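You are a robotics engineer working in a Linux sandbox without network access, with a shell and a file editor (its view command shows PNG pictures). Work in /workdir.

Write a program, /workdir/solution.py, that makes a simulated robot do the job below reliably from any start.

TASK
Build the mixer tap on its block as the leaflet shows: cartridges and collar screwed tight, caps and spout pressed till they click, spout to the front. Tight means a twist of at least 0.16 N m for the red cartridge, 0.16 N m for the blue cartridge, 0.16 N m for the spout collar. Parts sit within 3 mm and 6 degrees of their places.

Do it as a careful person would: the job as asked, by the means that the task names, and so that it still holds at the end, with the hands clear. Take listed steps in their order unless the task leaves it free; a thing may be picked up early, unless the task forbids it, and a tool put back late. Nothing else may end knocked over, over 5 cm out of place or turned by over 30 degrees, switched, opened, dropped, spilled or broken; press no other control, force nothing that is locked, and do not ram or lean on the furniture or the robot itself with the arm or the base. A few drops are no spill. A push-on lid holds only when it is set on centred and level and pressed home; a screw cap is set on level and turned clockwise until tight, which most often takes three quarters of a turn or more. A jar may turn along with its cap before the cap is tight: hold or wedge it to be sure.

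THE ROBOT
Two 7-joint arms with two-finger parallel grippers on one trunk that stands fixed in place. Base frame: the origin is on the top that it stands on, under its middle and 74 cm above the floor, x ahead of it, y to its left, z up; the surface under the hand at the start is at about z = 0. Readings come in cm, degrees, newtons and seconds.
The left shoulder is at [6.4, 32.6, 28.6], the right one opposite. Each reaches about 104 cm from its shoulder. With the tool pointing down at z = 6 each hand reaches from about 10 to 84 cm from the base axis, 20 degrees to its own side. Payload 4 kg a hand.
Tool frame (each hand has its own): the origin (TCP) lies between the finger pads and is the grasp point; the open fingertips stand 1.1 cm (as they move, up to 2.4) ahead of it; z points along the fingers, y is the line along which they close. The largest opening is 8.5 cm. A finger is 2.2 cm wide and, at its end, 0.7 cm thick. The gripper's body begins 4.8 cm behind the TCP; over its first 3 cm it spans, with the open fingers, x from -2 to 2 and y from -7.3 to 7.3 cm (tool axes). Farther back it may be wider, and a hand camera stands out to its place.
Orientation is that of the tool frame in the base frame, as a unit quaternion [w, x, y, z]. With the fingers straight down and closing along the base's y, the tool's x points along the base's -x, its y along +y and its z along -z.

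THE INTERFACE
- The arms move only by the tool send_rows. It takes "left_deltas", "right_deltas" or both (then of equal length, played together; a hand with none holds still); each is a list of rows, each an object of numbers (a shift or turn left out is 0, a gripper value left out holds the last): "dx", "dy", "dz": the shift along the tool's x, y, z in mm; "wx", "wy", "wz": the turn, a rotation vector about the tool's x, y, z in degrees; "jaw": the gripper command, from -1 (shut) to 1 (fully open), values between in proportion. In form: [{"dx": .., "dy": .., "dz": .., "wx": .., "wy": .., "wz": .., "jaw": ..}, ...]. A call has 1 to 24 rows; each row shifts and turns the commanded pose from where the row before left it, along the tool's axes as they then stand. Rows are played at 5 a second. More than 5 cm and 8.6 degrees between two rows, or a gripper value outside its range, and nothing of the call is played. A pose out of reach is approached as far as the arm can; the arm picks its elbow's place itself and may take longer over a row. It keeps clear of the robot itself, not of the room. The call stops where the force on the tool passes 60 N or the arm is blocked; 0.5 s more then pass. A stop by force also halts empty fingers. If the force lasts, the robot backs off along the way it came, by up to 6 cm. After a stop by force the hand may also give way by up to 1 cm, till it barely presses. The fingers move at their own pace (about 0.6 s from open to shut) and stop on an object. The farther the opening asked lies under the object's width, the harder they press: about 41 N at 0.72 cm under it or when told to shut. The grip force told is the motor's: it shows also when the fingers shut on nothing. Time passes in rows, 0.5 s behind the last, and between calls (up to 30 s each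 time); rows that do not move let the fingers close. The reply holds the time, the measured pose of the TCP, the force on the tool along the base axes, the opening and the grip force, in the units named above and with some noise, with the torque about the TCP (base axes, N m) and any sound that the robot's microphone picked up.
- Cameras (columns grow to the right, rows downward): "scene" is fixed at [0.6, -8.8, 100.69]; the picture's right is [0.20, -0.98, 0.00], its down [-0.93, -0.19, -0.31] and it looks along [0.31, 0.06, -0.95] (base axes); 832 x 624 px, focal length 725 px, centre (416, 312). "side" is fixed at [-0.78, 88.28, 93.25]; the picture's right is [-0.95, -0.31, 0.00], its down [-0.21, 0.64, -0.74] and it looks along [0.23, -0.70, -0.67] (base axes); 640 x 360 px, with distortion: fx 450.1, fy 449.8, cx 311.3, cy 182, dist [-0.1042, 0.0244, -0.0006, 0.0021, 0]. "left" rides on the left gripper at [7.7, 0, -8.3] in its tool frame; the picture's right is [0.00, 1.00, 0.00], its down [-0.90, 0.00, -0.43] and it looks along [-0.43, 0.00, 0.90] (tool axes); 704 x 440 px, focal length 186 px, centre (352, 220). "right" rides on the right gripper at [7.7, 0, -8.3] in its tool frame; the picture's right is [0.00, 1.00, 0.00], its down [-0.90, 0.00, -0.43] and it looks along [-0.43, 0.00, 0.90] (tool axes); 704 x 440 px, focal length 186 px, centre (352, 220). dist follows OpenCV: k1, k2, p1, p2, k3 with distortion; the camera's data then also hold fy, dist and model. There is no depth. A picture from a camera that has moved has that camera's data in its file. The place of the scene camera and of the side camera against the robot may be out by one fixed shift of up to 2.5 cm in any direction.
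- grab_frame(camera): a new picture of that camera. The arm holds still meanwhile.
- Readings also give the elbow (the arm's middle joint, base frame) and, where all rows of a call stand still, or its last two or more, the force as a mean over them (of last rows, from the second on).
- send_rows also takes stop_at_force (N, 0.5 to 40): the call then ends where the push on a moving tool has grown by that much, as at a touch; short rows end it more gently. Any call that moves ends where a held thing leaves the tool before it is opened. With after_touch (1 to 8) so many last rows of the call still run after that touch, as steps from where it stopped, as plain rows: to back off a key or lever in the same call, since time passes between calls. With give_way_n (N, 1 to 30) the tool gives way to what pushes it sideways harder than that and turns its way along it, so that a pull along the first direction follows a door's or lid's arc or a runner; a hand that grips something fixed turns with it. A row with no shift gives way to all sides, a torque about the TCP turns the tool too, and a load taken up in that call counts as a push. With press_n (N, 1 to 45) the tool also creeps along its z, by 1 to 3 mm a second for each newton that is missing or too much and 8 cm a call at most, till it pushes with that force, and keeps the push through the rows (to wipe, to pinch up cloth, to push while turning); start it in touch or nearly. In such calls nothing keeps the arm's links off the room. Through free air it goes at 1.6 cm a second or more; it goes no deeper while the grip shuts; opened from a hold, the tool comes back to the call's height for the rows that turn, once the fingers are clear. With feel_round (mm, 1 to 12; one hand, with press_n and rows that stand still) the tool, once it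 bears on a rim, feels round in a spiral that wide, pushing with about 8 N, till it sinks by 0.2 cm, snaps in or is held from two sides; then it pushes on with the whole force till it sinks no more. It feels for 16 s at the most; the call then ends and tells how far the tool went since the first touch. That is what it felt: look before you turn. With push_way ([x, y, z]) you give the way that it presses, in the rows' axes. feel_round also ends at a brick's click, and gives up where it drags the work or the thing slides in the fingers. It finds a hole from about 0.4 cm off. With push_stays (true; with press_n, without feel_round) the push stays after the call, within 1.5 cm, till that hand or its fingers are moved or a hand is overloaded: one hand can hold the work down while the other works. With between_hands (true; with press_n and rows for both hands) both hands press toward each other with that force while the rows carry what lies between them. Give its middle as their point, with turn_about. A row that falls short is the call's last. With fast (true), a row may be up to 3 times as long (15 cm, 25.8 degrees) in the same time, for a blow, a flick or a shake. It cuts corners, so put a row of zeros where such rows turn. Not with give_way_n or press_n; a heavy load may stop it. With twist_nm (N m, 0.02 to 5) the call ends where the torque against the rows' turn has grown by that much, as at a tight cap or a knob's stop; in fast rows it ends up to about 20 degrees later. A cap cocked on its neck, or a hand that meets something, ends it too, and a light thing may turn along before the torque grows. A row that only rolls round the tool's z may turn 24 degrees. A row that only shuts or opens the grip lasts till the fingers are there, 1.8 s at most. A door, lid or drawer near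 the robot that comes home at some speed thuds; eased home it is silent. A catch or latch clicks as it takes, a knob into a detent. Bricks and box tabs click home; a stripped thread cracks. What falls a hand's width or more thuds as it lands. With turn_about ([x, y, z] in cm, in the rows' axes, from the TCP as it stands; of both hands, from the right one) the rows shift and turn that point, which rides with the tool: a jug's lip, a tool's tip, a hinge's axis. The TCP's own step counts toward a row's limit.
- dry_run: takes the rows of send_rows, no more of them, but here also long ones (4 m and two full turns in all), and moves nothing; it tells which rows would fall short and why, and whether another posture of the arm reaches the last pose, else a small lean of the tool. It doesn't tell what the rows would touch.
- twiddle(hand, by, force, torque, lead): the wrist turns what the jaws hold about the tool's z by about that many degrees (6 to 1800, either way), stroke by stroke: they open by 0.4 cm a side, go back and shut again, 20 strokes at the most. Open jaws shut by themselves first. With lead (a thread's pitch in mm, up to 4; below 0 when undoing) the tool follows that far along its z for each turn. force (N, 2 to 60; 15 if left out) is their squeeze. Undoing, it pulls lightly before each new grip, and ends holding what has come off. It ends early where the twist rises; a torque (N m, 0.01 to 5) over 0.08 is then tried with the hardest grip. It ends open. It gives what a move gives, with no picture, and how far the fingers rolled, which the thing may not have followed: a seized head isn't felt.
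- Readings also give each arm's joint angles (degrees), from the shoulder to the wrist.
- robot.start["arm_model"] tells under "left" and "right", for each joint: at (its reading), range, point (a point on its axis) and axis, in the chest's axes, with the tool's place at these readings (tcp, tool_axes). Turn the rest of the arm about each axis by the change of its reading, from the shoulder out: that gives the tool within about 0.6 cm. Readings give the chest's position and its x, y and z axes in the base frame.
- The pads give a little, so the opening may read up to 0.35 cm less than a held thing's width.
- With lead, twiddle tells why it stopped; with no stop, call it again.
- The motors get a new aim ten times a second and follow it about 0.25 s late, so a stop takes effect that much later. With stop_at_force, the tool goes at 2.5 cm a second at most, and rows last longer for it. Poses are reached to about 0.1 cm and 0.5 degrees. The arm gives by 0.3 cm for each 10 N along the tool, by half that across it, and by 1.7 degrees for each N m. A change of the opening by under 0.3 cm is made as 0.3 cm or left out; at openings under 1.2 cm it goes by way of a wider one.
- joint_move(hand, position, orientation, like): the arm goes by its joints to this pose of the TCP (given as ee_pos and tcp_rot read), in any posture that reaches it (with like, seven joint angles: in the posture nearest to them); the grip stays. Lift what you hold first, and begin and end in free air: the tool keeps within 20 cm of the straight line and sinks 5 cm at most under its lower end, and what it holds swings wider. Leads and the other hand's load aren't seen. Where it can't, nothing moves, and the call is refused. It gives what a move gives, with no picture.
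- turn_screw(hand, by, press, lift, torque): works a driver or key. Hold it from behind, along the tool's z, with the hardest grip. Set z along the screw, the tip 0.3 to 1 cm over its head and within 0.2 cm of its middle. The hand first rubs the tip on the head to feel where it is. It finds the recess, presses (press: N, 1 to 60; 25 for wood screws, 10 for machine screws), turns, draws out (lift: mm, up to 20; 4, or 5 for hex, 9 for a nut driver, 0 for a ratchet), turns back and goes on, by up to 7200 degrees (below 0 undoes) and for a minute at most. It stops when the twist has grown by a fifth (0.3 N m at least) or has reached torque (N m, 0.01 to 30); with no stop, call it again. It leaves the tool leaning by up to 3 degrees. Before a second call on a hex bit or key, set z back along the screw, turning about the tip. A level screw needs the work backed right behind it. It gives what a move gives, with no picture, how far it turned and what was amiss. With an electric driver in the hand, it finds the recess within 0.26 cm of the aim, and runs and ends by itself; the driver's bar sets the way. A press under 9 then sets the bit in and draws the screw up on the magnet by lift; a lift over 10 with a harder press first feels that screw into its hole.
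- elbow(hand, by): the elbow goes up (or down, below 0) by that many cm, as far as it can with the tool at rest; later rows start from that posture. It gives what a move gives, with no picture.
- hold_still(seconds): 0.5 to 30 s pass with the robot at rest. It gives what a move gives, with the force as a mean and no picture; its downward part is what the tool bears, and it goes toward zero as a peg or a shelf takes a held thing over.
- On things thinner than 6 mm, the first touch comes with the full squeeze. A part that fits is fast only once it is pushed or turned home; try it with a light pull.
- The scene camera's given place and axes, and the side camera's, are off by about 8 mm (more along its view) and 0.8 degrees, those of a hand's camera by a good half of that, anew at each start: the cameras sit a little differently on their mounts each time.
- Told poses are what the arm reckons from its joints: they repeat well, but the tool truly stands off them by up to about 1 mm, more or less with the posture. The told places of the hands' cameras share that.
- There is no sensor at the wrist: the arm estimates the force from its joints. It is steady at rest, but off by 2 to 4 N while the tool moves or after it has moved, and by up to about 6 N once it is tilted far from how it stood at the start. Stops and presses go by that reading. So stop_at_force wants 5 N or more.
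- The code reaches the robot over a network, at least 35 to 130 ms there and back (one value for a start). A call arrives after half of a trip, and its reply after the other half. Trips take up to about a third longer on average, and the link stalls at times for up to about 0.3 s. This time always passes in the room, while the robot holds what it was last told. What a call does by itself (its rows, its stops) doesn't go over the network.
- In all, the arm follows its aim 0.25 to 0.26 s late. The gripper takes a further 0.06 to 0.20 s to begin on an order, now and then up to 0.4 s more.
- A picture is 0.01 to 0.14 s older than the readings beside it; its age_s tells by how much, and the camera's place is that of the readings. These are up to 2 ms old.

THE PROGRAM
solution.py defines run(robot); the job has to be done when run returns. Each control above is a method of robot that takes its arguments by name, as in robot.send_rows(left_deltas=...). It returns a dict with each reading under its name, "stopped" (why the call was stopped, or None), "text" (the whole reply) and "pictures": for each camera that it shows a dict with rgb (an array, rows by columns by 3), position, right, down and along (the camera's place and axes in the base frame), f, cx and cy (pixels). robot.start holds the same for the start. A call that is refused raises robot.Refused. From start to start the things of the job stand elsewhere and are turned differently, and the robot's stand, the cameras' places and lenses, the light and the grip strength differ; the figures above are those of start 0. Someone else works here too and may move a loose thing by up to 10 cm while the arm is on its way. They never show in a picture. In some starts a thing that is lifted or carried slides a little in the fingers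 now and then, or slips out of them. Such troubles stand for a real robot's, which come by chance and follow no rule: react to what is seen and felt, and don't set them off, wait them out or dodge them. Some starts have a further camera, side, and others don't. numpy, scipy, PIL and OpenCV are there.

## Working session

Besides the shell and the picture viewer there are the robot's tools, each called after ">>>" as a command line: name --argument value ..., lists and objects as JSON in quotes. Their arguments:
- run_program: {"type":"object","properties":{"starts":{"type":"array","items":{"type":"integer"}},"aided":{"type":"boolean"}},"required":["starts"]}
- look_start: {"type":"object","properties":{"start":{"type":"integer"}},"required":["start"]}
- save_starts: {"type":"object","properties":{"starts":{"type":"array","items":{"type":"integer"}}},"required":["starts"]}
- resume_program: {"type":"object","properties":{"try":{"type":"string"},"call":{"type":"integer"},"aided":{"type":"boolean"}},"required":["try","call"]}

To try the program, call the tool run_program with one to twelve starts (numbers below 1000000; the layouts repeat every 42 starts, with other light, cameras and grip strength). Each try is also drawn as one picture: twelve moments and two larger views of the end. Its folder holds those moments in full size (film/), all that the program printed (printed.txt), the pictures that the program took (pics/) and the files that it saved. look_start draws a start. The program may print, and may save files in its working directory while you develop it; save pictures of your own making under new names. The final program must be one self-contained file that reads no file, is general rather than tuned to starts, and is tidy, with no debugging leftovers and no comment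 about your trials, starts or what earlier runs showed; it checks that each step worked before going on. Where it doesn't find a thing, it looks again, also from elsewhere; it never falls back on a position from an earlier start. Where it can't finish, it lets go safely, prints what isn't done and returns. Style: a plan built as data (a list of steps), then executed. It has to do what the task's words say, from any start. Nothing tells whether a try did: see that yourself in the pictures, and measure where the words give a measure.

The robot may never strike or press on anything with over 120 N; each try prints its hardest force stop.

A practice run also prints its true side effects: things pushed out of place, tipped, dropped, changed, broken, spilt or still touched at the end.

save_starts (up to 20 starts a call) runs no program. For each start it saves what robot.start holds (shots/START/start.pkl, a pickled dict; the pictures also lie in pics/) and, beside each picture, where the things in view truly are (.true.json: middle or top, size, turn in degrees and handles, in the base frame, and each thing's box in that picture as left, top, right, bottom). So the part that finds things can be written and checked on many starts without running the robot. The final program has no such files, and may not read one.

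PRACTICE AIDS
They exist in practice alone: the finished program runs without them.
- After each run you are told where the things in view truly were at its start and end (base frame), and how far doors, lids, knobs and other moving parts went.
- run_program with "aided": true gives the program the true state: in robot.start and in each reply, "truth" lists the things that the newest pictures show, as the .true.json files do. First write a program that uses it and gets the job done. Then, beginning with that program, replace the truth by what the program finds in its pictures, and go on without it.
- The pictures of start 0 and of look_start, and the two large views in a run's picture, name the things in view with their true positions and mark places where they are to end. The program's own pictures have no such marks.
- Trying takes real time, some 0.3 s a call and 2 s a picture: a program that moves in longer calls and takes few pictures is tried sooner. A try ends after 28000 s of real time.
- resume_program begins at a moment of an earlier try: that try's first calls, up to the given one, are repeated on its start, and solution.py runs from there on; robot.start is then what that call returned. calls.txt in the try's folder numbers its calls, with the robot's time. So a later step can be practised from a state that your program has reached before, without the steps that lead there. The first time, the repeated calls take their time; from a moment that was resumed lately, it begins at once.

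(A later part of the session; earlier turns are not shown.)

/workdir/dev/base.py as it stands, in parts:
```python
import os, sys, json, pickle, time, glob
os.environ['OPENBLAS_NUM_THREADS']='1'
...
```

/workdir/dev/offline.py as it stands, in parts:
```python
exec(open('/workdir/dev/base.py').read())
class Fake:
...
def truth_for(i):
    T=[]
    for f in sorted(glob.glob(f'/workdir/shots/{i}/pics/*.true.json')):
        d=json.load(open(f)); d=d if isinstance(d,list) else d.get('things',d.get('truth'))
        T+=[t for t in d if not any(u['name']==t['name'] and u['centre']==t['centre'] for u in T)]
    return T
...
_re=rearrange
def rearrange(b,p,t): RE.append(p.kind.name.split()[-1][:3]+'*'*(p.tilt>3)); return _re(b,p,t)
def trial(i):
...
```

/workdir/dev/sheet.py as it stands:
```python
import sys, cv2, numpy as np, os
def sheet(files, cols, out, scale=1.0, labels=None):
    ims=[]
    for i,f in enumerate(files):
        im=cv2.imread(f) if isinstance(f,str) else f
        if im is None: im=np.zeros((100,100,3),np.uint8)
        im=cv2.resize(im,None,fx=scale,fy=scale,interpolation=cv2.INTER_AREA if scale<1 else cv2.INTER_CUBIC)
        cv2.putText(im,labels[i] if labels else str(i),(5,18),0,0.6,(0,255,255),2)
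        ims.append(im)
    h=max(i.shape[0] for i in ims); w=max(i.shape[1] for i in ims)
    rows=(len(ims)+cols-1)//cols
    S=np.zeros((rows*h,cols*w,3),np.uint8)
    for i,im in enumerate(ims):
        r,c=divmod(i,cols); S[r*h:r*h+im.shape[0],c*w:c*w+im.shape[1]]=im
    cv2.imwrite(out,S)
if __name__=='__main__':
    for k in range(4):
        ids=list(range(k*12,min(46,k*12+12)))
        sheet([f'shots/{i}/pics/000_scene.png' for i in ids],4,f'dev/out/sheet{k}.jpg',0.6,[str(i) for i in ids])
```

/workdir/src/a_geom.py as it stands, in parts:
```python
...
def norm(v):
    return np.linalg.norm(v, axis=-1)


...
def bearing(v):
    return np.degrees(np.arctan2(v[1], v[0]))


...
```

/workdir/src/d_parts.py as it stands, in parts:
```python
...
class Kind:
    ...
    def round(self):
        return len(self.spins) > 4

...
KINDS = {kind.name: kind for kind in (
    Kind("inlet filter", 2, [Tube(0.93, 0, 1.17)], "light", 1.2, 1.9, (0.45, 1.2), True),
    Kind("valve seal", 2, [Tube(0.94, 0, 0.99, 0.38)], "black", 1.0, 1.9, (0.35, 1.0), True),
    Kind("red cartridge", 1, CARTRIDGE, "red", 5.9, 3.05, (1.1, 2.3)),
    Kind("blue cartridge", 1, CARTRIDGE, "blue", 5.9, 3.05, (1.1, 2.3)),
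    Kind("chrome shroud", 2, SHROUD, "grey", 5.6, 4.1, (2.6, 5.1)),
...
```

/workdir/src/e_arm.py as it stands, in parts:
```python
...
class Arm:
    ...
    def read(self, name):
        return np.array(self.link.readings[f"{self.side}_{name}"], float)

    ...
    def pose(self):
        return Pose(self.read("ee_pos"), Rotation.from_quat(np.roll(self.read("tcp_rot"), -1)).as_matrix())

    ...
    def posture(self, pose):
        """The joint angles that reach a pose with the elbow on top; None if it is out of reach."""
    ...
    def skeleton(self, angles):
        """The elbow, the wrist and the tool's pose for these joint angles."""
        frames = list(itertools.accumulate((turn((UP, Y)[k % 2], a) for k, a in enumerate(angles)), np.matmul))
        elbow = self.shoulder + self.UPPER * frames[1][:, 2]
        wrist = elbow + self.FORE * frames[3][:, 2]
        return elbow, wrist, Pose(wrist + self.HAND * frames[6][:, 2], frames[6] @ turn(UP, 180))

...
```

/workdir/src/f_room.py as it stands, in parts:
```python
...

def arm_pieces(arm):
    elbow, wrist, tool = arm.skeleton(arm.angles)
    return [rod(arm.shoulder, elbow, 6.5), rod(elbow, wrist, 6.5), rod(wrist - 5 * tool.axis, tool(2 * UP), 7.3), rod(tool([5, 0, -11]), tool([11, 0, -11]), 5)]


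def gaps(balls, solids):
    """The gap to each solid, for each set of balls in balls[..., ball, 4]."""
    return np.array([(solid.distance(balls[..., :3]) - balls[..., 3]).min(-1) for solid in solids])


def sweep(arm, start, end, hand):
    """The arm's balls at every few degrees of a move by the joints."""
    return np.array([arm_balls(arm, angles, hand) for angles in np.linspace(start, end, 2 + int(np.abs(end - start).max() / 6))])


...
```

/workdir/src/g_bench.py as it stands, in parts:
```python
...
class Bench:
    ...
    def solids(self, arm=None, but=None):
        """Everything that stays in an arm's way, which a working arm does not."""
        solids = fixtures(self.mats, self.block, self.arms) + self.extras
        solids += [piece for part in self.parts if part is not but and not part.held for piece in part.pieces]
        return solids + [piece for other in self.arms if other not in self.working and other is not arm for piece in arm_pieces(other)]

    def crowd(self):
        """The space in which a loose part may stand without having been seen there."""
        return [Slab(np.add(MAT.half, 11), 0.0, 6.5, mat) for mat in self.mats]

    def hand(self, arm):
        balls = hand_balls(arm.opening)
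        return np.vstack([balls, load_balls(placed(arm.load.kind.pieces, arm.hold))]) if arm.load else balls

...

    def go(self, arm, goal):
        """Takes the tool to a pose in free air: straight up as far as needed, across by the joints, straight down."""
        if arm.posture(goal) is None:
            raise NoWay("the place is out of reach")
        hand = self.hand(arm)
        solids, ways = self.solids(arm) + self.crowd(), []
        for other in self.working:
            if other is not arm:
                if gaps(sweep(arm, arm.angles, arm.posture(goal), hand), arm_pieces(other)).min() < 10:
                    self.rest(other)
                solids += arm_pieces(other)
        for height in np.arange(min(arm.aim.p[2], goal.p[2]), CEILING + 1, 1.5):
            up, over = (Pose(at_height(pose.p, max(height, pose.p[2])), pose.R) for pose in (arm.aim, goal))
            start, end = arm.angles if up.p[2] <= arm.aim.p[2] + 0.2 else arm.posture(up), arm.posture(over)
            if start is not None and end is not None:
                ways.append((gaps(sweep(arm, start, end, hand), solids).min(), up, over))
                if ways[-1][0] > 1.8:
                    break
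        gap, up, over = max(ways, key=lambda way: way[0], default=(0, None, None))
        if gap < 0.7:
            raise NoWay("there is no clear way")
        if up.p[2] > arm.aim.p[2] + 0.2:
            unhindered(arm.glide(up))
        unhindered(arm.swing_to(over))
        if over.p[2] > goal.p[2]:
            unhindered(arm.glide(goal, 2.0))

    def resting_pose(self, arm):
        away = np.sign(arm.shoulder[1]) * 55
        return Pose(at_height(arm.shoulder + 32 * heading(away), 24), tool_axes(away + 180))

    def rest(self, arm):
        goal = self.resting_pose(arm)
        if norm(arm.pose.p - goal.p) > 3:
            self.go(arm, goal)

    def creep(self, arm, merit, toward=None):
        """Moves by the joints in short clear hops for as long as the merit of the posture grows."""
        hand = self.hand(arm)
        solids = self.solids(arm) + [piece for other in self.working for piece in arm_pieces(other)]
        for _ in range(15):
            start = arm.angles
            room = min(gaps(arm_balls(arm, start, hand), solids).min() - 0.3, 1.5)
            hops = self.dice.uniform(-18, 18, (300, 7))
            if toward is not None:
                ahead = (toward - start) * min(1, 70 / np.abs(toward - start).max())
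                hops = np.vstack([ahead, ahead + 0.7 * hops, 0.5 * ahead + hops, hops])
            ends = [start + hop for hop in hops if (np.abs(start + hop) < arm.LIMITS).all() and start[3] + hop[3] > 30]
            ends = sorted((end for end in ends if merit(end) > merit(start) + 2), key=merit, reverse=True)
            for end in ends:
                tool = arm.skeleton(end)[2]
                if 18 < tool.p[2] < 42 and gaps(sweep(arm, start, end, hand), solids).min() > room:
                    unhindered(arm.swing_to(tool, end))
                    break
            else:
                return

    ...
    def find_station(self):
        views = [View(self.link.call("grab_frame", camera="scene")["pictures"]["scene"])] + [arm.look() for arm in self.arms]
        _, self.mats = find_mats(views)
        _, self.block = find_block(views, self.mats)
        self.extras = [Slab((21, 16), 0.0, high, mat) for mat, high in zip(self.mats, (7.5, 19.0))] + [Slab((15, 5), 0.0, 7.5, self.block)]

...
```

```bash
cd /workdir; sed -i "s/'\*'\*(p.tilt>3)/'*'*int(p.tilt>3)/" dev/offline.py; cat > dev/off.sh <<'E'
cd /workdir; (python3 dev/offline.py $1 > /tmp/a.txt 2>&1 & python3 dev/offline.py $2 > /tmp/b.txt 2>&1; wait; cat /tmp/a.txt /tmp/b.txt | cut -c1-600)
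E
timeout 550 sh dev/off.sh "0 1 2" "5 6 8"
```

```text
0 | 2 | 29s | 451 | shr cap
1 | 2 | 52s | 543 | sea sea sea sea sea sea cap sea* bus* | FAIL valve seal/blue: the valve seal can't be taken as it has to be
2 | 2 | 26s | 433 | car han cap | FAIL cross handle/blue: there is no clear way
Traceback (most recent call last):
  File "/workdir/dev/offline.py", line 65, in <module>
    for i in sys.argv[1:]: trial(int(i))
                           ~~~~~^^^^^^^^
  File "/workdir/dev/offline.py", line 56, in trial
    try: s.fit(b,fetch(b,s),s)
                 ~~~~~^^^^^
  File "/workdir/src/i_handle.py", line 124, in fetch
    part = locate(bench, step.kind)
  File "/workdir/dev/offline.py", line 35, in locate
    n=len(ring_of_views(b,at_height(p.middle,2),6.5,16.5,(-100,0,100))) if kind is not SPOUT else len(ring_of_views(b,p.pose(9*UP),9,26,(-100,0,100)))
          ~~~~~~~~~~~~~^^^^^^^^^^^^^^^^^^^^^^^^^^^^^^^^^^^^^^^^^^^^^^^
  File "/workdir/src/g_stock.py", line 87, in ring_of_views
    return [view for a in angles for view in bench.look_from(arms, at_height(place + radius * heading(outward + a), height), place)]
                                             ~~~~~~~~~~~~~~~^^^^^^^^^^^^^^^^^^^^^^^^^^^^^^^^^^^^^^^^^^^^^^^^^^^^^^^^^^^^^^^^^^^^^^^
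  File "/workdir/src/g_bench.py", line 151, in look_from
    self.go(arm, pose)
    ~~~~~~~^^^^^^^^^^^
  File "/workdir/src/g_bench.py", line 63, in go
    self.rest(other)
    ~~~~~~~~~^^^^^^^
  File "/workdir/src/g_bench.py", line 88, in rest
    self.go(arm, goal)
    ~~~~~~~^^^^^^^^^^^
  File "/workdir/src/g_bench.py", line 63, in go
    self.rest(other)
    ~~~~~~~~~^^^^^^^
  File "/workdir/src/g_bench.py", line 88, in rest
    self.go(arm, goal)
    ~~~~~~~^^^^^^^^^^^
  File "/workdir/src/g_bench.py", line 63, in go
    self.rest(other)
    ~~~~~~~~~^^^^^^^
  File "/workdir/src/g_bench.py", line 88, in rest
    self.go(arm, goal)
    ~~~~~~~^^^^^^^^^^^
  File "/workdir/src/g_bench.py", line 63, in go
    self.rest(other)
    ~~~~~~~~~^^^^^^^
  File "/workdir/src/g_bench.py", line 88, in rest
    self.go(arm, goal)
    ~~~~~~~^^^^^^^^^^^
  File "/workdir/src/g_bench.py", line 63, in go
    self.rest(other)
    ~~~~~~~~~^^^^^^^
  File "/workdir/src/g_bench.py", line 88, in rest
    self.go(arm, goal)
    ~~~~~~~^^^^^^^^^^^
  File "/workdir/src/g_bench.py", line 63, in go
    self.rest(other)
    ~~~~~~~~~^^^^^^^
  File "/workdir/src/g_bench.py", line 88, in rest
    self.go(arm, goal)
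    ~~~~~~~^^^^^^^^^^^
  File "/workdir/src/g_bench.py", line 63, in go
    self.rest(other)
    ~~~~~~~~~^^^^^^^
  File "/workdir/src/g_bench.py", line 88, in rest
    self.go(arm, goal)
    ~~~~~~~^^^^^^^^^^^
  File "/workdir/src/g_bench.py", line 63, in go
    self.rest(other)
    ~~~~~~~~~^^^^^^^
  File "/workdir/src/g_bench.py", line 88, in rest
    self.go(arm, goal)
    ~~~~~~~^^^^^^^^^^^
  File "/workdir/src/g_bench.py", line 63, in go
    self.rest(other)
    ~~~~~~~~~^^^^^^^
  File "/workdir/src/g_bench.py", line 88, in rest
    self.go(arm, goal)
    ~~~~~~~^^^^^^^^^^^
  File "/workdir/src/g_bench.py", line 63, in go
    self.rest(other)
    ~~~~~~~~~^^^^^^^
  File "/workdir/src/g_bench.py", line 88, in rest
    self.go(arm, goal)
    ~~~~~~~^^^^^^^^^^^
  File "/workdir/src/g_bench.py", line 63, in go
    self.rest(other)
    ~~~~~~~~~^^^^^^^
  File "/workdir/src/g_bench.py", line 88, in rest
    self.go(arm, goal)
    ~~~~~~~^^^^^^^^^^^
  File "/workdir/src/g_bench.py", line 63, in go
    self.rest(other)
    ~~~~~~~~~^^^^^^^
  File "/workdir/src/g_bench.py", line 88, in rest
    self.go(arm, goal)
    ~~~~~~~^^^^^^^^^^^
  File "/workdir/src/g_bench.py", line 63, in go
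    self.rest(other)
    ~~~~~~~~~^^^^^^^
  File "/workdir/src/g_bench.py", line 88, in rest
    self.go(arm, goal)
    ~~~~~~~^^^^^^^^^^^
  File "/workdir/src/g_bench.py", line 63, in go
    self.rest(other)
    ~~~~~~~~~^^^^^^^
  File "/workdir/src/g_bench.py", line 88, in rest
    self.go(arm, goal)
    ~~~~~~~^^^^^^^^^^^
  File "/workdir/src/g_bench.py", line 63, in go
    self.rest(other)
    ~~~~~~~~~^^^^^^^
  File "/workdir/src/g_bench.py", line 88, in rest
    self.go(arm, goal)
    ~~~~~~~^^^^^^^^^^^
  File "/workdir/src/g_bench.py", line 63, in go
    self.rest(other)
    ~~~~~~~~~^^^^^^^
  File "/workdir/src/g_bench.py", line 88, in rest
    self.go(arm, goal)
    ~~~~~~~^^^^^^^^^^^
  File "/workdir/src/g_bench.py", line 63, in go
    self.rest(other)
    ~~~~~~~~~^^^^^^^
  File "/workdir/src/g_bench.py", line 88, in rest
    self.go(arm, goal)
    ~~~~~~~^^^^^^^^^^^
  File "/workdir/src/g_bench.py", line 63, in go
    self.rest(other)
    ~~~~~~~~~^^^^^^^
  File "/workdir/src/g_bench.py", line 88, in rest
    self.go(arm, goal)
    ~~~~~~~^^^^^^^^^^^
  File "/workdir/src/g_bench.py", line 63, in go
    self.rest(other)
    ~~~~~~~~~^^^^^^^
  File "/workdir/src/g_bench.py", line 88, in rest
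    self.go(arm, goal)
    ~~~~~~~^^^^^^^^^^^
  File "/workdir/src/g_bench.py", line 63, in go
    self.rest(other)
    ~~~~~~~~~^^^^^^^
  File "/workdir/src/g_bench.py", line 88, in rest
    self.go(arm, goal)
    ~~~~~~~^^^^^^^^^^^
  File "/workdir/src/g_bench.py", line 63, in go
    self.rest(other)
    ~~~~~~~~~^^^^^^^
  File "/workdir/src/g_bench.py", line 88, in rest
    self.go(arm, goal)
    ~~~~~~~^^^^^^^^^^^
  File "/workdir/src/g_bench.py", line 63, in go
    self.rest(other)
    ~~~~~~~~~^^^^^^^
  File "/workdir/src/g_bench.py", line 88, in rest
    self.go(arm, goal)
    ~~~~~~~^^^^^^^^^^^
  File "/workdir/src/g_bench.py", line 63, in go
    self.rest(other)
    ~~~~~~~~~^^^^^^^
  File "/workdir/src/g_bench.py", line 88, in rest
    self.go(arm, goal)
    ~~~~~~~^^^^^^^^^^^
  File "/workdir/src/g_bench.py", line 63, in go
    self.rest(other)
    ~~~~~~~~~^^^^^^^
  File "/workdir/src/g_bench.py", line 88, in rest
    self.go(arm, goal)
    ~~~~~~~^^^^^^^^^^^
  File "/workdir/src/g_bench.py", line 63, in go
    self.rest(other)
    ~~~~~~~~~^^^^^^^
  File "/workdir/src/g_bench.py", line 88, in rest
    self.go(arm, goal)
    ~~~~~~~^^^^^^^^^^^
  File "/workdir/src/g_bench.py", line 63, in go
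    self.rest(other)
    ~~~~~~~~~^^^^^^^
  File "/workdir/src/g_bench.py", line 88, in rest
    self.go(arm, goal)
    ~~~~~~~^^^^^^^^^^^
  File "/workdir/src/g_bench.py", line 63, in go
    self.rest(other)
    ~~~~~~~~~^^^^^^^
  File "/workdir/src/g_bench.py", line 88, in rest
    self.go(arm, goal)
    ~~~~~~~^^^^^^^^^^^
  File "/workdir/src/g_bench.py", line 63, in go
    self.rest(other)
    ~~~~~~~~~^^^^^^^
  File "/workdir/src/g_bench.py", line 88, in rest
    self.go(arm, goal)
    ~~~~~~~^^^^^^^^^^^
  File "/workdir/src/g_bench.py", line 63, in go
    self.rest(other)
    ~~~~~~~~~^^^^^^^
  File "/workdir/src/g_bench.py", line 88, in rest
    self.go(arm, goal)
    ~~~~~~~^^^^^^^^^^^
  File "/workdir/src/g_bench.py", line 63, in go
    self.rest(other)
    ~~~~~~~~~^^^^^^^
  File "/workdir/src/g_bench.py", line 88, in rest
    self.go(arm, goal)
    ~~~~~~~^^^^^^^^^^^
  File "/workdir/src/g_bench.py", line 63, in go
    self.rest(other)
    ~~~~~~~~~^^^^^^^
  File "/workdir/src/g_bench.py", line 88, in rest
    self.go(arm, goal)
    ~~~~~~~^^^^^^^^^^^
  File "/workdir/src/g_bench.py", line 63, in go
    self.rest(other)
    ~~~~~~~~~^^^^^^^
  File "/workdir/src/g_bench.py", line 88, in rest
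    self.go(arm, goal)
    ~~~~~~~^^^^^^^^^^^
  File "/workdir/src/g_bench.py", line 63, in go
    self.rest(other)
    ~~~~~~~~~^^^^^^^
  File "/workdir/src/g_bench.py", line 88, in rest
    self.go(arm, goal)
    ~~~~~~~^^^^^^^^^^^
  File "/workdir/src/g_bench.py", line 63, in go
    self.rest(other)
    ~~~~~~~~~^^^^^^^
  File "/workdir/src/g_bench.py", line 88, in rest
    self.go(arm, goal)
    ~~~~~~~^^^^^^^^^^^
  File "/workdir/src/g_bench.py", line 63, in go
    self.rest(other)
    ~~~~~~~~~^^^^^^^
  File "/workdir/src/g_bench.py", line 88, in rest
    self.go(arm, goal)
    ~~~~~~~^^^^^^^^^^^
  File "/workdir/src/g_bench.py", line 63, in go
    self.rest(other)
    ~~~~~~~~~^^^^^^^
  File "/workdir/src/g_bench.py", line 88, in rest
    self.go(arm, goal)
    ~~~~~~~^^^^^^^^^^^
  File "/workdir/src/g_bench.py", line 63, in go
    self.rest(other)
    ~~~~~~~~~^^^^^^^
  File "/workdir/src/g_bench.py", line 88, in rest
    self.go(arm, goal)
    ~~~~~~~^^^^^^^^^^^
  File "/workdir/src/g_bench.py", line 63, in go
    self.rest(other)
    ~~~~~~~~~^^^^^^^
  File "/workdir/src/g_bench.py", line 88, in rest
    self.go(arm, goal)
    ~~~~~~~^^^^^^^^^^^
  File "/workdir/src/g_bench.py", line 63, in go
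    self.rest(other)
    ~~~~~~~~~^^^^^^^
  File "/workdir/src/g_bench.py", line 88, in rest
    self.go(arm, goal)
    ~~~~~~~^^^^^^^^^^^
  File "/workdir/src/g_bench.py", line 63, in go
    self.rest(other)
    ~~~~~~~~~^^^^^^^
  File "/workdir/src/g_bench.py", line 88, in rest
    self.go(arm, goal)
    ~~~~~~~^^^^^^^^^^^
  File "/workdir/src/g_bench.py", line 63, in go
    self.rest(other)
    ~~~~~~~~~^^^^^^^
  File "/workdir/src/g_bench.py", line 88, in rest
    self.go(arm, goal)
    ~~~~~~~^^^^^^^^^^^
  File "/workdir/src/g_bench.py", line 63, in go
    self.rest(other)
    ~~~~~~~~~^^^^^^^
  File "/workdir/src/g_bench.py", line 88, in rest
    self.go(arm, goal)
    ~~~~~~~^^^^^^^^^^^
  File "/workdir/src/g_bench.py", line 63, in go
    self.rest(other)
    ~~~~~~~~~^^^^^^^
  File "/workdir/src/g_bench.py", line 88, in rest
    self.go(arm, goal)
    ~~~~~~~^^^^^^^^^^^
  File "/workdir/src/g_bench.py", line 63, in go
    self.rest(other)
    ~~~~~~~~~^^^^^^^
  File "/workdir/src/g_bench.py", line 88, in rest
    self.go(arm, goal)
    ~~~~~~~^^^^^^^^^^^
  File "/workdir/src/g_bench.py", line 63, in go
    self.rest(other)
    ~~~~~~~~~^^^^^^^
  File "/workdir/src/g_bench.py", line 88, in rest
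    self.go(arm, goal)
    ~~~~~~~^^^^^^^^^^^
  File "/workdir/src/g_bench.py", line 63, in go
    self.rest(other)
    ~~~~~~~~~^^^^^^^
  File "/workdir/src/g_bench.py", line 88, in rest
    self.go(arm, goal)
    ~~~~~~~^^^^^^^^^^^
  File "/workdir/src/g_bench.py", line 63, in go
    self.rest(other)
    ~~~~~~~~~^^^^^^^
  File "/workdir/src/g_bench.py", line 88, in rest
    self.go(arm, goal)
    ~~~~~~~^^^^^^^^^^^
  File "/workdir/src/g_bench.py", line 63, in go
    self.rest(other)
    ~~~~~~~~~^^^^^^^
  File "/workdir/src/g_bench.py", line 88, in rest
    self.go(arm, goal)
    ~~~~~~~^^^^^^^^^^^
  File "/workdir/src/g_bench.py", line 63, in go
    self.rest(other)
    ~~~~~~~~~^^^^^^^
  File "/workdir/src/g_bench.py", line 88, in rest
    self.go(arm, goal)
    ~~~~~~~^^^^^^^^^^^
  File "/workdir/src/g_bench.py", line 63, in go
    self.rest(other)
    ~~~~~~~~~^^^^^^^
  File "/workdir/src/g_bench.py", line 88, in rest
    self.go(arm, goal)
    ~~~~~~~^^^^^^^^^^^
  File "/workdir/src/g_bench.py", line 63, in go
    self.rest(other)
    ~~~~~~~~~^^^^^^^
  File "/workdir/src/g_bench.py", line 88, in rest
    self.go(arm, goal)
    ~~~~~~~^^^^^^^^^^^
  File "/workdir/src/g_bench.py", line 63, in go
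    self.rest(other)
    ~~~~~~~~~^^^^^^^
  File "/workdir/src/g_bench.py", line 88, in rest
    self.go(arm, goal)
    ~~~~~~~^^^^^^^^^^^
  File "/workdir/src/g_bench.py", line 63, in go
    self.rest(other)
    ~~~~~~~~~^^^^^^^
  File "/workdir/src/g_bench.py", line 88, in rest
    self.go(arm, goal)
    ~~~~~~~^^^^^^^^^^^
  File "/workdir/src/g_bench.py", line 63, in go
    self.rest(other)
    ~~~~~~~~~^^^^^^^
  File "/workdir/src/g_bench.py", line 88, in rest
    self.go(arm, goal)
    ~~~~~~~^^^^^^^^^^^
  File "/workdir/src/g_bench.py", line 63, in go
    self.rest(other)
    ~~~~~~~~~^^^^^^^
  File "/workdir/src/g_bench.py", line 88, in rest
    self.go(arm, goal)
    ~~~~~~~^^^^^^^^^^^
  File "/workdir/src/g_bench.py", line 63, in go
    self.rest(other)
    ~~~~~~~~~^^^^^^^
  File "/workdir/src/g_bench.py", line 88, in rest
    self.go(arm, goal)
    ~~~~~~~^^^^^^^^^^^
  File "/workdir/src/g_bench.py", line 63, in go
    self.rest(other)
    ~~~~~~~~~^^^^^^^
  File "/workdir/src/g_bench.py", line 88, in rest
    self.go(arm, goal)
    ~~~~~~~^^^^^^^^^^^
  File "/workdir/src/g_bench.py", line 63, in go
    self.rest(other)
    ~~~~~~~~~^^^^^^^
  File "/workdir/src/g_bench.py", line 88, in rest
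    self.go(arm, goal)
    ~~~~~~~^^^^^^^^^^^
  File "/workdir/src/g_bench.py", line 63, in go
    self.rest(other)
    ~~~~~~~~~^^^^^^^
  File "/workdir/src/g_bench.py", line 88, in rest
    self.go(arm, goal)
    ~~~~~~~^^^^^^^^^^^
  File "/workdir/src/g_bench.py", line 63, in go
    self.rest(other)
    ~~~~~~~~~^^^^^^^
  File "/workdir/src/g_bench.py", line 88, in rest
    self.go(arm, goal)
    ~~~~~~~^^^^^^^^^^^
  File "/workdir/src/g_bench.py", line 63, in go
    self.rest(other)
    ~~~~~~~~~^^^^^^^
  File "/workdir/src/g_bench.py", line 88, in rest
    self.go(arm, goal)
    ~~~~~~~^^^^^^^^^^^
  File "/workdir/src/g_bench.py", line 63, in go
    self.rest(other)
    ~~~~~~~~~^^^^^^^
  File "/workdir/src/g_bench.py", line 88, in rest
    self.go(arm, goal)
    ~~~~~~~^^^^^^^^^^^
  File "/workdir/src/g_bench.py", line 63, in go
    self.rest(other)
    ~~~~~~~~~^^^^^^^
  File "/workdir/src/g_bench.py", line 88, in rest
    self.go(arm, goal)
    ~~~~~~~^^^^^^^^^^^
  File "/workdir/src/g_bench.py", line 63, in go
    self.rest(other)
    ~~~~~~~~~^^^^^^^
  File "/workdir/src/g_bench.py", line 88, in rest
    self.go(arm, goal)
    ~~~~~~~^^^^^^^^^^^
  File "/workdir/src/g_bench.py", line 63, in go
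    self.rest(other)
    ~~~~~~~~~^^^^^^^
  File "/workdir/src/g_bench.py", line 88, in rest
    self.go(arm, goal)
    ~~~~~~~^^^^^^^^^^^
  File "/workdir/src/g_bench.py", line 63, in go
    self.rest(other)
    ~~~~~~~~~^^^^^^^
  File "/workdir/src/g_bench.py", line 88, in rest
    self.go(arm, goal)
    ~~~~~~~^^^^^^^^^^^
  File "/workdir/src/g_bench.py", line 63, in go
    self.rest(other)
    ~~~~~~~~~^^^^^^^
  File "/workdir/src/g_bench.py", line 88, in rest
    self.go(arm, goal)
    ~~~~~~~^^^^^^^^^^^
  File "/workdir/src/g_bench.py", line 63, in go
    self.rest(other)
    ~~~~~~~~~^^^^^^^
  File "/workdir/src/g_bench.py", line 88, in rest
    self.go(arm, goal)
    ~~~~~~~^^^^^^^^^^^
  File "/workdir/src/g_bench.py", line 63, in go
    self.rest(other)
    ~~~~~~~~~^^^^^^^
  File "/workdir/src/g_bench.py", line 88, in rest
    self.go(arm, goal)
    ~~~~~~~^^^^^^^^^^^
  File "/workdir/src/g_bench.py", line 63, in go
    self.rest(other)
    ~~~~~~~~~^^^^^^^
  File "/workdir/src/g_bench.py", line 88, in rest
    self.go(arm, goal)
    ~~~~~~~^^^^^^^^^^^
  File "/workdir/src/g_bench.py", line 63, in go
    self.rest(other)
    ~~~~~~~~~^^^^^^^
  File "/workdir/src/g_bench.py", line 88, in rest
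    self.go(arm, goal)
    ~~~~~~~^^^^^^^^^^^
  File "/workdir/src/g_bench.py", line 63, in go
    self.rest(other)
    ~~~~~~~~~^^^^^^^
  File "/workdir/src/g_bench.py", line 88, in rest
    self.go(arm, goal)
    ~~~~~~~^^^^^^^^^^^
  File "/workdir/src/g_bench.py", line 63, in go
    self.rest(other)
    ~~~~~~~~~^^^^^^^
  File "/workdir/src/g_bench.py", line 88, in rest
    self.go(arm, goal)
< truncated lines 459-2554 >
...e 63, in go
    self.rest(other)
    ~~~~~~~~~^^^^^^^
  File "/workdir/src/g_bench.py", line 88, in rest
    self.go(arm, goal)
    ~~~~~~~^^^^^^^^^^^
  File "/workdir/src/g_bench.py", line 63, in go
    self.rest(other)
    ~~~~~~~~~^^^^^^^
  File "/workdir/src/g_bench.py", line 88, in rest
    self.go(arm, goal)
    ~~~~~~~^^^^^^^^^^^
  File "/workdir/src/g_bench.py", line 63, in go
    self.rest(other)
    ~~~~~~~~~^^^^^^^
  File "/workdir/src/g_bench.py", line 88, in rest
    self.go(arm, goal)
    ~~~~~~~^^^^^^^^^^^
  File "/workdir/src/g_bench.py", line 63, in go
    self.rest(other)
    ~~~~~~~~~^^^^^^^
  File "/workdir/src/g_bench.py", line 88, in rest
    self.go(arm, goal)
    ~~~~~~~^^^^^^^^^^^
  File "/workdir/src/g_bench.py", line 63, in go
    self.rest(other)
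    ~~~~~~~~~^^^^^^^
  File "/workdir/src/g_bench.py", line 88, in rest
    self.go(arm, goal)
    ~~~~~~~^^^^^^^^^^^
  File "/workdir/src/g_bench.py", line 63, in go
    self.rest(other)
    ~~~~~~~~~^^^^^^^
  File "/workdir/src/g_bench.py", line 88, in rest
    self.go(arm, goal)
    ~~~~~~~^^^^^^^^^^^
  File "/workdir/src/g_bench.py", line 63, in go
    self.rest(other)
    ~~~~~~~~~^^^^^^^
  File "/workdir/src/g_bench.py", line 88, in rest
    self.go(arm, goal)
    ~~~~~~~^^^^^^^^^^^
  File "/workdir/src/g_bench.py", line 63, in go
    self.rest(other)
    ~~~~~~~~~^^^^^^^
  File "/workdir/src/g_bench.py", line 88, in rest
    self.go(arm, goal)
    ~~~~~~~^^^^^^^^^^^
  File "/workdir/src/g_bench.py", line 63, in go
    self.rest(other)
    ~~~~~~~~~^^^^^^^
  File "/workdir/src/g_bench.py", line 88, in rest
    self.go(arm, goal)
    ~~~~~~~^^^^^^^^^^^
  File "/workdir/src/g_bench.py", line 63, in go
    self.rest(other)
    ~~~~~~~~~^^^^^^^
  File "/workdir/src/g_bench.py", line 88, in rest
    self.go(arm, goal)
    ~~~~~~~^^^^^^^^^^^
  File "/workdir/src/g_bench.py", line 63, in go
    self.rest(other)
    ~~~~~~~~~^^^^^^^
  File "/workdir/src/g_bench.py", line 88, in rest
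    self.go(arm, goal)
    ~~~~~~~^^^^^^^^^^^
  File "/workdir/src/g_bench.py", line 63, in go
    self.rest(other)
    ~~~~~~~~~^^^^^^^
  File "/workdir/src/g_bench.py", line 88, in rest
    self.go(arm, goal)
    ~~~~~~~^^^^^^^^^^^
  File "/workdir/src/g_bench.py", line 63, in go
    self.rest(other)
    ~~~~~~~~~^^^^^^^
  File "/workdir/src/g_bench.py", line 88, in rest
    self.go(arm, goal)
    ~~~~~~~^^^^^^^^^^^
  File "/workdir/src/g_bench.py", line 63, in go
    self.rest(other)
    ~~~~~~~~~^^^^^^^
  File "/workdir/src/g_bench.py", line 88, in rest
    self.go(arm, goal)
    ~~~~~~~^^^^^^^^^^^
  File "/workdir/src/g_bench.py", line 63, in go
    self.rest(other)
    ~~~~~~~~~^^^^^^^
  File "/workdir/src/g_bench.py", line 88, in rest
    self.go(arm, goal)
    ~~~~~~~^^^^^^^^^^^
  File "/workdir/src/g_bench.py", line 63, in go
    self.rest(other)
    ~~~~~~~~~^^^^^^^
  File "/workdir/src/g_bench.py", line 88, in rest
    self.go(arm, goal)
    ~~~~~~~^^^^^^^^^^^
  File "/workdir/src/g_bench.py", line 63, in go
    self.rest(other)
    ~~~~~~~~~^^^^^^^
  File "/workdir/src/g_bench.py", line 88, in rest
    self.go(arm, goal)
    ~~~~~~~^^^^^^^^^^^
  File "/workdir/src/g_bench.py", line 63, in go
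    self.rest(other)
    ~~~~~~~~~^^^^^^^
  File "/workdir/src/g_bench.py", line 88, in rest
    self.go(arm, goal)
    ~~~~~~~^^^^^^^^^^^
  File "/workdir/src/g_bench.py", line 63, in go
    self.rest(other)
    ~~~~~~~~~^^^^^^^
  File "/workdir/src/g_bench.py", line 88, in rest
    self.go(arm, goal)
    ~~~~~~~^^^^^^^^^^^
  File "/workdir/src/g_bench.py", line 63, in go
    self.rest(other)
    ~~~~~~~~~^^^^^^^
  File "/workdir/src/g_bench.py", line 88, in rest
    self.go(arm, goal)
    ~~~~~~~^^^^^^^^^^^
  File "/workdir/src/g_bench.py", line 63, in go
    self.rest(other)
    ~~~~~~~~~^^^^^^^
  File "/workdir/src/g_bench.py", line 88, in rest
    self.go(arm, goal)
    ~~~~~~~^^^^^^^^^^^
  File "/workdir/src/g_bench.py", line 63, in go
    self.rest(other)
    ~~~~~~~~~^^^^^^^
  File "/workdir/src/g_bench.py", line 88, in rest
    self.go(arm, goal)
    ~~~~~~~^^^^^^^^^^^
  File "/workdir/src/g_bench.py", line 63, in go
    self.rest(other)
    ~~~~~~~~~^^^^^^^
  File "/workdir/src/g_bench.py", line 88, in rest
    self.go(arm, goal)
    ~~~~~~~^^^^^^^^^^^
  File "/workdir/src/g_bench.py", line 63, in go
    self.rest(other)
    ~~~~~~~~~^^^^^^^
  File "/workdir/src/g_bench.py", line 88, in rest
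    self.go(arm, goal)
    ~~~~~~~^^^^^^^^^^^
  File "/workdir/src/g_bench.py", line 63, in go
    self.rest(other)
    ~~~~~~~~~^^^^^^^
  File "/workdir/src/g_bench.py", line 88, in rest
    self.go(arm, goal)
    ~~~~~~~^^^^^^^^^^^
  File "/workdir/src/g_bench.py", line 63, in go
    self.rest(other)
    ~~~~~~~~~^^^^^^^
  File "/workdir/src/g_bench.py", line 88, in rest
    self.go(arm, goal)
    ~~~~~~~^^^^^^^^^^^
  File "/workdir/src/g_bench.py", line 63, in go
    self.rest(other)
    ~~~~~~~~~^^^^^^^
  File "/workdir/src/g_bench.py", line 88, in rest
    self.go(arm, goal)
    ~~~~~~~^^^^^^^^^^^
  File "/workdir/src/g_bench.py", line 63, in go
    self.rest(other)
    ~~~~~~~~~^^^^^^^
  File "/workdir/src/g_bench.py", line 88, in rest
    self.go(arm, goal)
    ~~~~~~~^^^^^^^^^^^
  File "/workdir/src/g_bench.py", line 63, in go
    self.rest(other)
    ~~~~~~~~~^^^^^^^
  File "/workdir/src/g_bench.py", line 88, in rest
    self.go(arm, goal)
    ~~~~~~~^^^^^^^^^^^
  File "/workdir/src/g_bench.py", line 63, in go
    self.rest(other)
    ~~~~~~~~~^^^^^^^
  File "/workdir/src/g_bench.py", line 88, in rest
    self.go(arm, goal)
    ~~~~~~~^^^^^^^^^^^
  File "/workdir/src/g_bench.py", line 63, in go
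    self.rest(other)
    ~~~~~~~~~^^^^^^^
  File "/workdir/src/g_bench.py", line 88, in rest
    self.go(arm, goal)
    ~~~~~~~^^^^^^^^^^^
  File "/workdir/src/g_bench.py", line 63, in go
    self.rest(other)
    ~~~~~~~~~^^^^^^^
  File "/workdir/src/g_bench.py", line 88, in rest
    self.go(arm, goal)
    ~~~~~~~^^^^^^^^^^^
  File "/workdir/src/g_bench.py", line 63, in go
    self.rest(other)
    ~~~~~~~~~^^^^^^^
  File "/workdir/src/g_bench.py", line 88, in rest
    self.go(arm, goal)
    ~~~~~~~^^^^^^^^^^^
  File "/workdir/src/g_bench.py", line 63, in go
    self.rest(other)
    ~~~~~~~~~^^^^^^^
  File "/workdir/src/g_bench.py", line 88, in rest
    self.go(arm, goal)
    ~~~~~~~^^^^^^^^^^^
  File "/workdir/src/g_bench.py", line 63, in go
    self.rest(other)
    ~~~~~~~~~^^^^^^^
  File "/workdir/src/g_bench.py", line 88, in rest
    self.go(arm, goal)
    ~~~~~~~^^^^^^^^^^^
  File "/workdir/src/g_bench.py", line 63, in go
    self.rest(other)
    ~~~~~~~~~^^^^^^^
  File "/workdir/src/g_bench.py", line 88, in rest
    self.go(arm, goal)
    ~~~~~~~^^^^^^^^^^^
  File "/workdir/src/g_bench.py", line 63, in go
    self.rest(other)
    ~~~~~~~~~^^^^^^^
  File "/workdir/src/g_bench.py", line 88, in rest
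    self.go(arm, goal)
    ~~~~~~~^^^^^^^^^^^
  File "/workdir/src/g_bench.py", line 63, in go
    self.rest(other)
    ~~~~~~~~~^^^^^^^
  File "/workdir/src/g_bench.py", line 88, in rest
    self.go(arm, goal)
    ~~~~~~~^^^^^^^^^^^
  File "/workdir/src/g_bench.py", line 63, in go
    self.rest(other)
    ~~~~~~~~~^^^^^^^
  File "/workdir/src/g_bench.py", line 88, in rest
    self.go(arm, goal)
    ~~~~~~~^^^^^^^^^^^
  File "/workdir/src/g_bench.py", line 63, in go
    self.rest(other)
    ~~~~~~~~~^^^^^^^
  File "/workdir/src/g_bench.py", line 88, in rest
    self.go(arm, goal)
    ~~~~~~~^^^^^^^^^^^
  File "/workdir/src/g_bench.py", line 63, in go
    self.rest(other)
    ~~~~~~~~~^^^^^^^
  File "/workdir/src/g_bench.py", line 88, in rest
    self.go(arm, goal)
    ~~~~~~~^^^^^^^^^^^
  File "/workdir/src/g_bench.py", line 63, in go
    self.rest(other)
    ~~~~~~~~~^^^^^^^
  File "/workdir/src/g_bench.py", line 88, in rest
    self.go(arm, goal)
    ~~~~~~~^^^^^^^^^^^
  File "/workdir/src/g_bench.py", line 63, in go
    self.rest(other)
    ~~~~~~~~~^^^^^^^
  File "/workdir/src/g_bench.py", line 88, in rest
    self.go(arm, goal)
    ~~~~~~~^^^^^^^^^^^
  File "/workdir/src/g_bench.py", line 63, in go
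    self.rest(other)
    ~~~~~~~~~^^^^^^^
  File "/workdir/src/g_bench.py", line 88, in rest
    self.go(arm, goal)
    ~~~~~~~^^^^^^^^^^^
  File "/workdir/src/g_bench.py", line 63, in go
    self.rest(other)
    ~~~~~~~~~^^^^^^^
  File "/workdir/src/g_bench.py", line 88, in rest
    self.go(arm, goal)
    ~~~~~~~^^^^^^^^^^^
  File "/workdir/src/g_bench.py", line 63, in go
    self.rest(other)
    ~~~~~~~~~^^^^^^^
  File "/workdir/src/g_bench.py", line 88, in rest
    self.go(arm, goal)
    ~~~~~~~^^^^^^^^^^^
  File "/workdir/src/g_bench.py", line 63, in go
    self.rest(other)
    ~~~~~~~~~^^^^^^^
  File "/workdir/src/g_bench.py", line 88, in rest
    self.go(arm, goal)
    ~~~~~~~^^^^^^^^^^^
  File "/workdir/src/g_bench.py", line 63, in go
    self.rest(other)
    ~~~~~~~~~^^^^^^^
  File "/workdir/src/g_bench.py", line 88, in rest
    self.go(arm, goal)
    ~~~~~~~^^^^^^^^^^^
  File "/workdir/src/g_bench.py", line 63, in go
    self.rest(other)
    ~~~~~~~~~^^^^^^^
  File "/workdir/src/g_bench.py", line 88, in rest
    self.go(arm, goal)
    ~~~~~~~^^^^^^^^^^^
  File "/workdir/src/g_bench.py", line 63, in go
    self.rest(other)
    ~~~~~~~~~^^^^^^^
  File "/workdir/src/g_bench.py", line 88, in rest
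    self.go(arm, goal)
    ~~~~~~~^^^^^^^^^^^
  File "/workdir/src/g_bench.py", line 63, in go
    self.rest(other)
    ~~~~~~~~~^^^^^^^
  File "/workdir/src/g_bench.py", line 88, in rest
    self.go(arm, goal)
    ~~~~~~~^^^^^^^^^^^
  File "/workdir/src/g_bench.py", line 63, in go
    self.rest(other)
    ~~~~~~~~~^^^^^^^
  File "/workdir/src/g_bench.py", line 88, in rest
    self.go(arm, goal)
    ~~~~~~~^^^^^^^^^^^
  File "/workdir/src/g_bench.py", line 63, in go
    self.rest(other)
    ~~~~~~~~~^^^^^^^
  File "/workdir/src/g_bench.py", line 88, in rest
    self.go(arm, goal)
    ~~~~~~~^^^^^^^^^^^
  File "/workdir/src/g_bench.py", line 63, in go
    self.rest(other)
    ~~~~~~~~~^^^^^^^
  File "/workdir/src/g_bench.py", line 88, in rest
    self.go(arm, goal)
    ~~~~~~~^^^^^^^^^^^
  File "/workdir/src/g_bench.py", line 63, in go
    self.rest(other)
    ~~~~~~~~~^^^^^^^
  File "/workdir/src/g_bench.py", line 88, in rest
    self.go(arm, goal)
    ~~~~~~~^^^^^^^^^^^
  File "/workdir/src/g_bench.py", line 63, in go
    self.rest(other)
    ~~~~~~~~~^^^^^^^
  File "/workdir/src/g_bench.py", line 88, in rest
    self.go(arm, goal)
    ~~~~~~~^^^^^^^^^^^
  File "/workdir/src/g_bench.py", line 63, in go
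    self.rest(other)
    ~~~~~~~~~^^^^^^^
  File "/workdir/src/g_bench.py", line 88, in rest
    self.go(arm, goal)
    ~~~~~~~^^^^^^^^^^^
  File "/workdir/src/g_bench.py", line 63, in go
    self.rest(other)
    ~~~~~~~~~^^^^^^^
  File "/workdir/src/g_bench.py", line 88, in rest
    self.go(arm, goal)
    ~~~~~~~^^^^^^^^^^^
  File "/workdir/src/g_bench.py", line 63, in go
    self.rest(other)
    ~~~~~~~~~^^^^^^^
  File "/workdir/src/g_bench.py", line 88, in rest
    self.go(arm, goal)
    ~~~~~~~^^^^^^^^^^^
  File "/workdir/src/g_bench.py", line 63, in go
    self.rest(other)
    ~~~~~~~~~^^^^^^^
  File "/workdir/src/g_bench.py", line 88, in rest
    self.go(arm, goal)
    ~~~~~~~^^^^^^^^^^^
  File "/workdir/src/g_bench.py", line 63, in go
    self.rest(other)
    ~~~~~~~~~^^^^^^^
  File "/workdir/src/g_bench.py", line 88, in rest
    self.go(arm, goal)
    ~~~~~~~^^^^^^^^^^^
  File "/workdir/src/g_bench.py", line 63, in go
    self.rest(other)
    ~~~~~~~~~^^^^^^^
  File "/workdir/src/g_bench.py", line 88, in rest
    self.go(arm, goal)
    ~~~~~~~^^^^^^^^^^^
  File "/workdir/src/g_bench.py", line 63, in go
    self.rest(other)
    ~~~~~~~~~^^^^^^^
  File "/workdir/src/g_bench.py", line 88, in rest
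    self.go(arm, goal)
    ~~~~~~~^^^^^^^^^^^
  File "/workdir/src/g_bench.py", line 63, in go
    self.rest(other)
    ~~~~~~~~~^^^^^^^
  File "/workdir/src/g_bench.py", line 88, in rest
    self.go(arm, goal)
    ~~~~~~~^^^^^^^^^^^
  File "/workdir/src/g_bench.py", line 63, in go
    self.rest(other)
    ~~~~~~~~~^^^^^^^
  File "/workdir/src/g_bench.py", line 88, in rest
    self.go(arm, goal)
    ~~~~~~~^^^^^^^^^^^
  File "/workdir/src/g_bench.py", line 63, in go
    self.rest(other)
    ~~~~~~~~~^^^^^^^
  File "/workdir/src/g_bench.py", line 88, in rest
    self.go(arm, goal)
    ~~~~~~~^^^^^^^^^^^
  File "/workdir/src/g_bench.py", line 63, in go
    self.rest(other)
    ~~~~~~~~~^^^^^^^
  File "/workdir/src/g_bench.py", line 88, in rest
    self.go(arm, goal)
    ~~~~~~~^^^^^^^^^^^
  File "/workdir/src/g_bench.py", line 63, in go
    self.rest(other)
    ~~~~~~~~~^^^^^^^
  File "/workdir/src/g_bench.py", line 88, in rest
    self.go(arm, goal)
    ~~~~~~~^^^^^^^^^^^
  File "/workdir/src/g_bench.py", line 63, in go
    self.rest(other)
    ~~~~~~~~~^^^^^^^
  File "/workdir/src/g_bench.py", line 88, in rest
    self.go(arm, goal)
    ~~~~~~~^^^^^^^^^^^
  File "/workdir/src/g_bench.py", line 63, in go
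    self.rest(other)
    ~~~~~~~~~^^^^^^^
  File "/workdir/src/g_bench.py", line 88, in rest
    self.go(arm, goal)
    ~~~~~~~^^^^^^^^^^^
  File "/workdir/src/g_bench.py", line 63, in go
    self.rest(other)
    ~~~~~~~~~^^^^^^^
  File "/workdir/src/g_bench.py", line 88, in rest
    self.go(arm, goal)
    ~~~~~~~^^^^^^^^^^^
  File "/workdir/src/g_bench.py", line 59, in go
    solids, ways = self.solids(arm) + self.crowd(), []
                   ~~~~~~~~~~~^^^^^
  File "/workdir/src/g_bench.py", line 37, in solids
    solids = fixtures(self.mats, self.block, self.arms) + self.extras
             ~~~~~~~~^^^^^^^^^^^^^^^^^^^^^^^^^^^^^^^^^^
  File "/workdir/src/f_room.py", line 63, in fixtures
    mast = [Tube(6.0, 0.0, 12.0), Slab((10.5, 3.5), 9.0, 14.0, offset(-1)), rod((0, 0, 12), (-20, 0, 97), 3.0)]
                                                                            ~~~^^^^^^^^^^^^^^^^^^^^^^^^^^^^^^^
  File "/workdir/src/b_vision.py", line 199, in rod
    return Tube(radius, 0.0, norm(way), 0.0, rims, Pose(np.array(a, float), swing(UP, way)), shows)
                                                                            ~~~~~^^^^^^^^^
  File "/workdir/src/a_geom.py", line 56, in swing
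    axis = np.cross(unit(a), unit(b))
    a = moveaxis(a, axisa, -1)
    source = normalize_axis_tuple(source, a.ndim, 'source')
    axis = tuple(normalize_axis_index(ax, ndim, argname) for ax in axis)
                ^^^^^^^^^^^^^^^^^^^^^^^^^^^^^^^^^^^^^^^^^^^^^^^^^^^^^^^^
RecursionError: maximum recursion depth exceeded
```

```bash
cd /workdir; python3 - <<'E'
def sub(f,a,b):
    s=open(f).read(); assert a in s,(f,a); open(f,'w').write(s.replace(a,b,1))
sub('src/g_bench.py','''    def go(self, arm, goal):
        """Takes''','''    def go(self, arm, goal):
        """Takes the tool to a pose while the other arm rests."""
        for other in self.working:
            if other is not arm:
                self.rest(other)
        self.travel(arm, goal)

    def travel(self, arm, goal):
        """Takes''')
sub('src/g_bench.py','''        hand = self.hand(arm)
        solids, ways = self.solids(arm) + self.crowd(), []
        for other in self.working:
            if other is not arm:
                if gaps(sweep(arm, arm.angles, arm.posture(goal), hand), arm_pieces(other)).min() < 10:
                    self.rest(other)
                solids += arm_pieces(other)
''','''        hand, ways = self.hand(arm), []
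        solids = self.solids(arm) + self.crowd()
''')
sub('src/g_bench.py','''        if norm(arm.pose.p - goal.p) > 3:
            self.go(arm, goal)''','''        if norm(arm.pose.p - goal.p) > 3:
            self.travel(arm, goal)''')
sub('src/g_bench.py','''        """Everything that stays in an arm's way, which a working arm does not."""''','''        """Everything that is in an arm's way. Another arm that works counts as being at its rest."""''')
sub('src/g_bench.py','''        return solids + [piece for other in self.arms if other not in self.working and other is not arm for piece in arm_pieces(other)]''','''        for other in self.arms:
            if other is not arm:
                solids += arm_pieces(other, other.posture(self.resting_pose(other)) if other in self.working else other.angles)
        return solids''')
sub('src/g_bench.py','''self.solids(arm) + [piece for other in self.working for piece in arm_pieces(other)]''','self.solids(arm)')
sub('src/f_room.py','''def arm_pieces(arm):
    elbow, wrist, tool = arm.skeleton(arm.angles)''','''def arm_pieces(arm, angles):
    elbow, wrist, tool = arm.skeleton(angles)''')
sub('dev/base.py',"import os,","import sys; sys.tracebacklimit=-4 and 12\nimport os,")
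sub('dev/off.sh','cut -c1-600','grep -v "~^\\|^^\\|\\^\\^" | cut -c1-500 | tail -45')
E
python3 - <<'E'
import sys; sys.argv=['x']
exec(open('/workdir/dev/offline.py').read())
for i in (1,2):
    T=truth_for(i); f=Fake(i); b=Bench(f); b.find_station(); print([(m.p,round(bearing(m.R[:,0]))) for m in b.mats])
    print([(t['name'],t['centre'],t['tilt'],t['yaw']) for t in T if t['name'] not in KINDS or 'valve' in t['name'] or 'handle' in t['name']])
E
```

```text
[(array([32.5, 20.5,  0. ]), 0), (array([ 36., -39.,   0.]), 0)]
[('mixer body', [28.3, -9.8, 3.6], 0, -179.0), ('valve seal', [18.4, 20.5, 1.5], 0, -127.0), ('cross handle', [37.4, 16.0, 1.9], 0, -87.0), ('valve seal', [52.8, -35.0, 0.5], 0, -143.0), ('cross handle', [48.1, -28.3, 1.2], 13, 106.0)]
[(array([33.5, 13. ,  0. ]), -4), (array([ 30. , -42.5,   0. ]), -4)]
[('mixer body', [30.2, -19.6, 3.6], 0, -15.0), ('valve seal', [19.1, 24.3, 0.5], 0, -35.0), ('cross handle', [38.2, 8.3, 1.9], 0, -92.0), ('valve seal', [22.9, -42.8, 1.5], 0, 176.0), ('cross handle', [36.0, -45.1, 1.9], 0, -21.0)]
```

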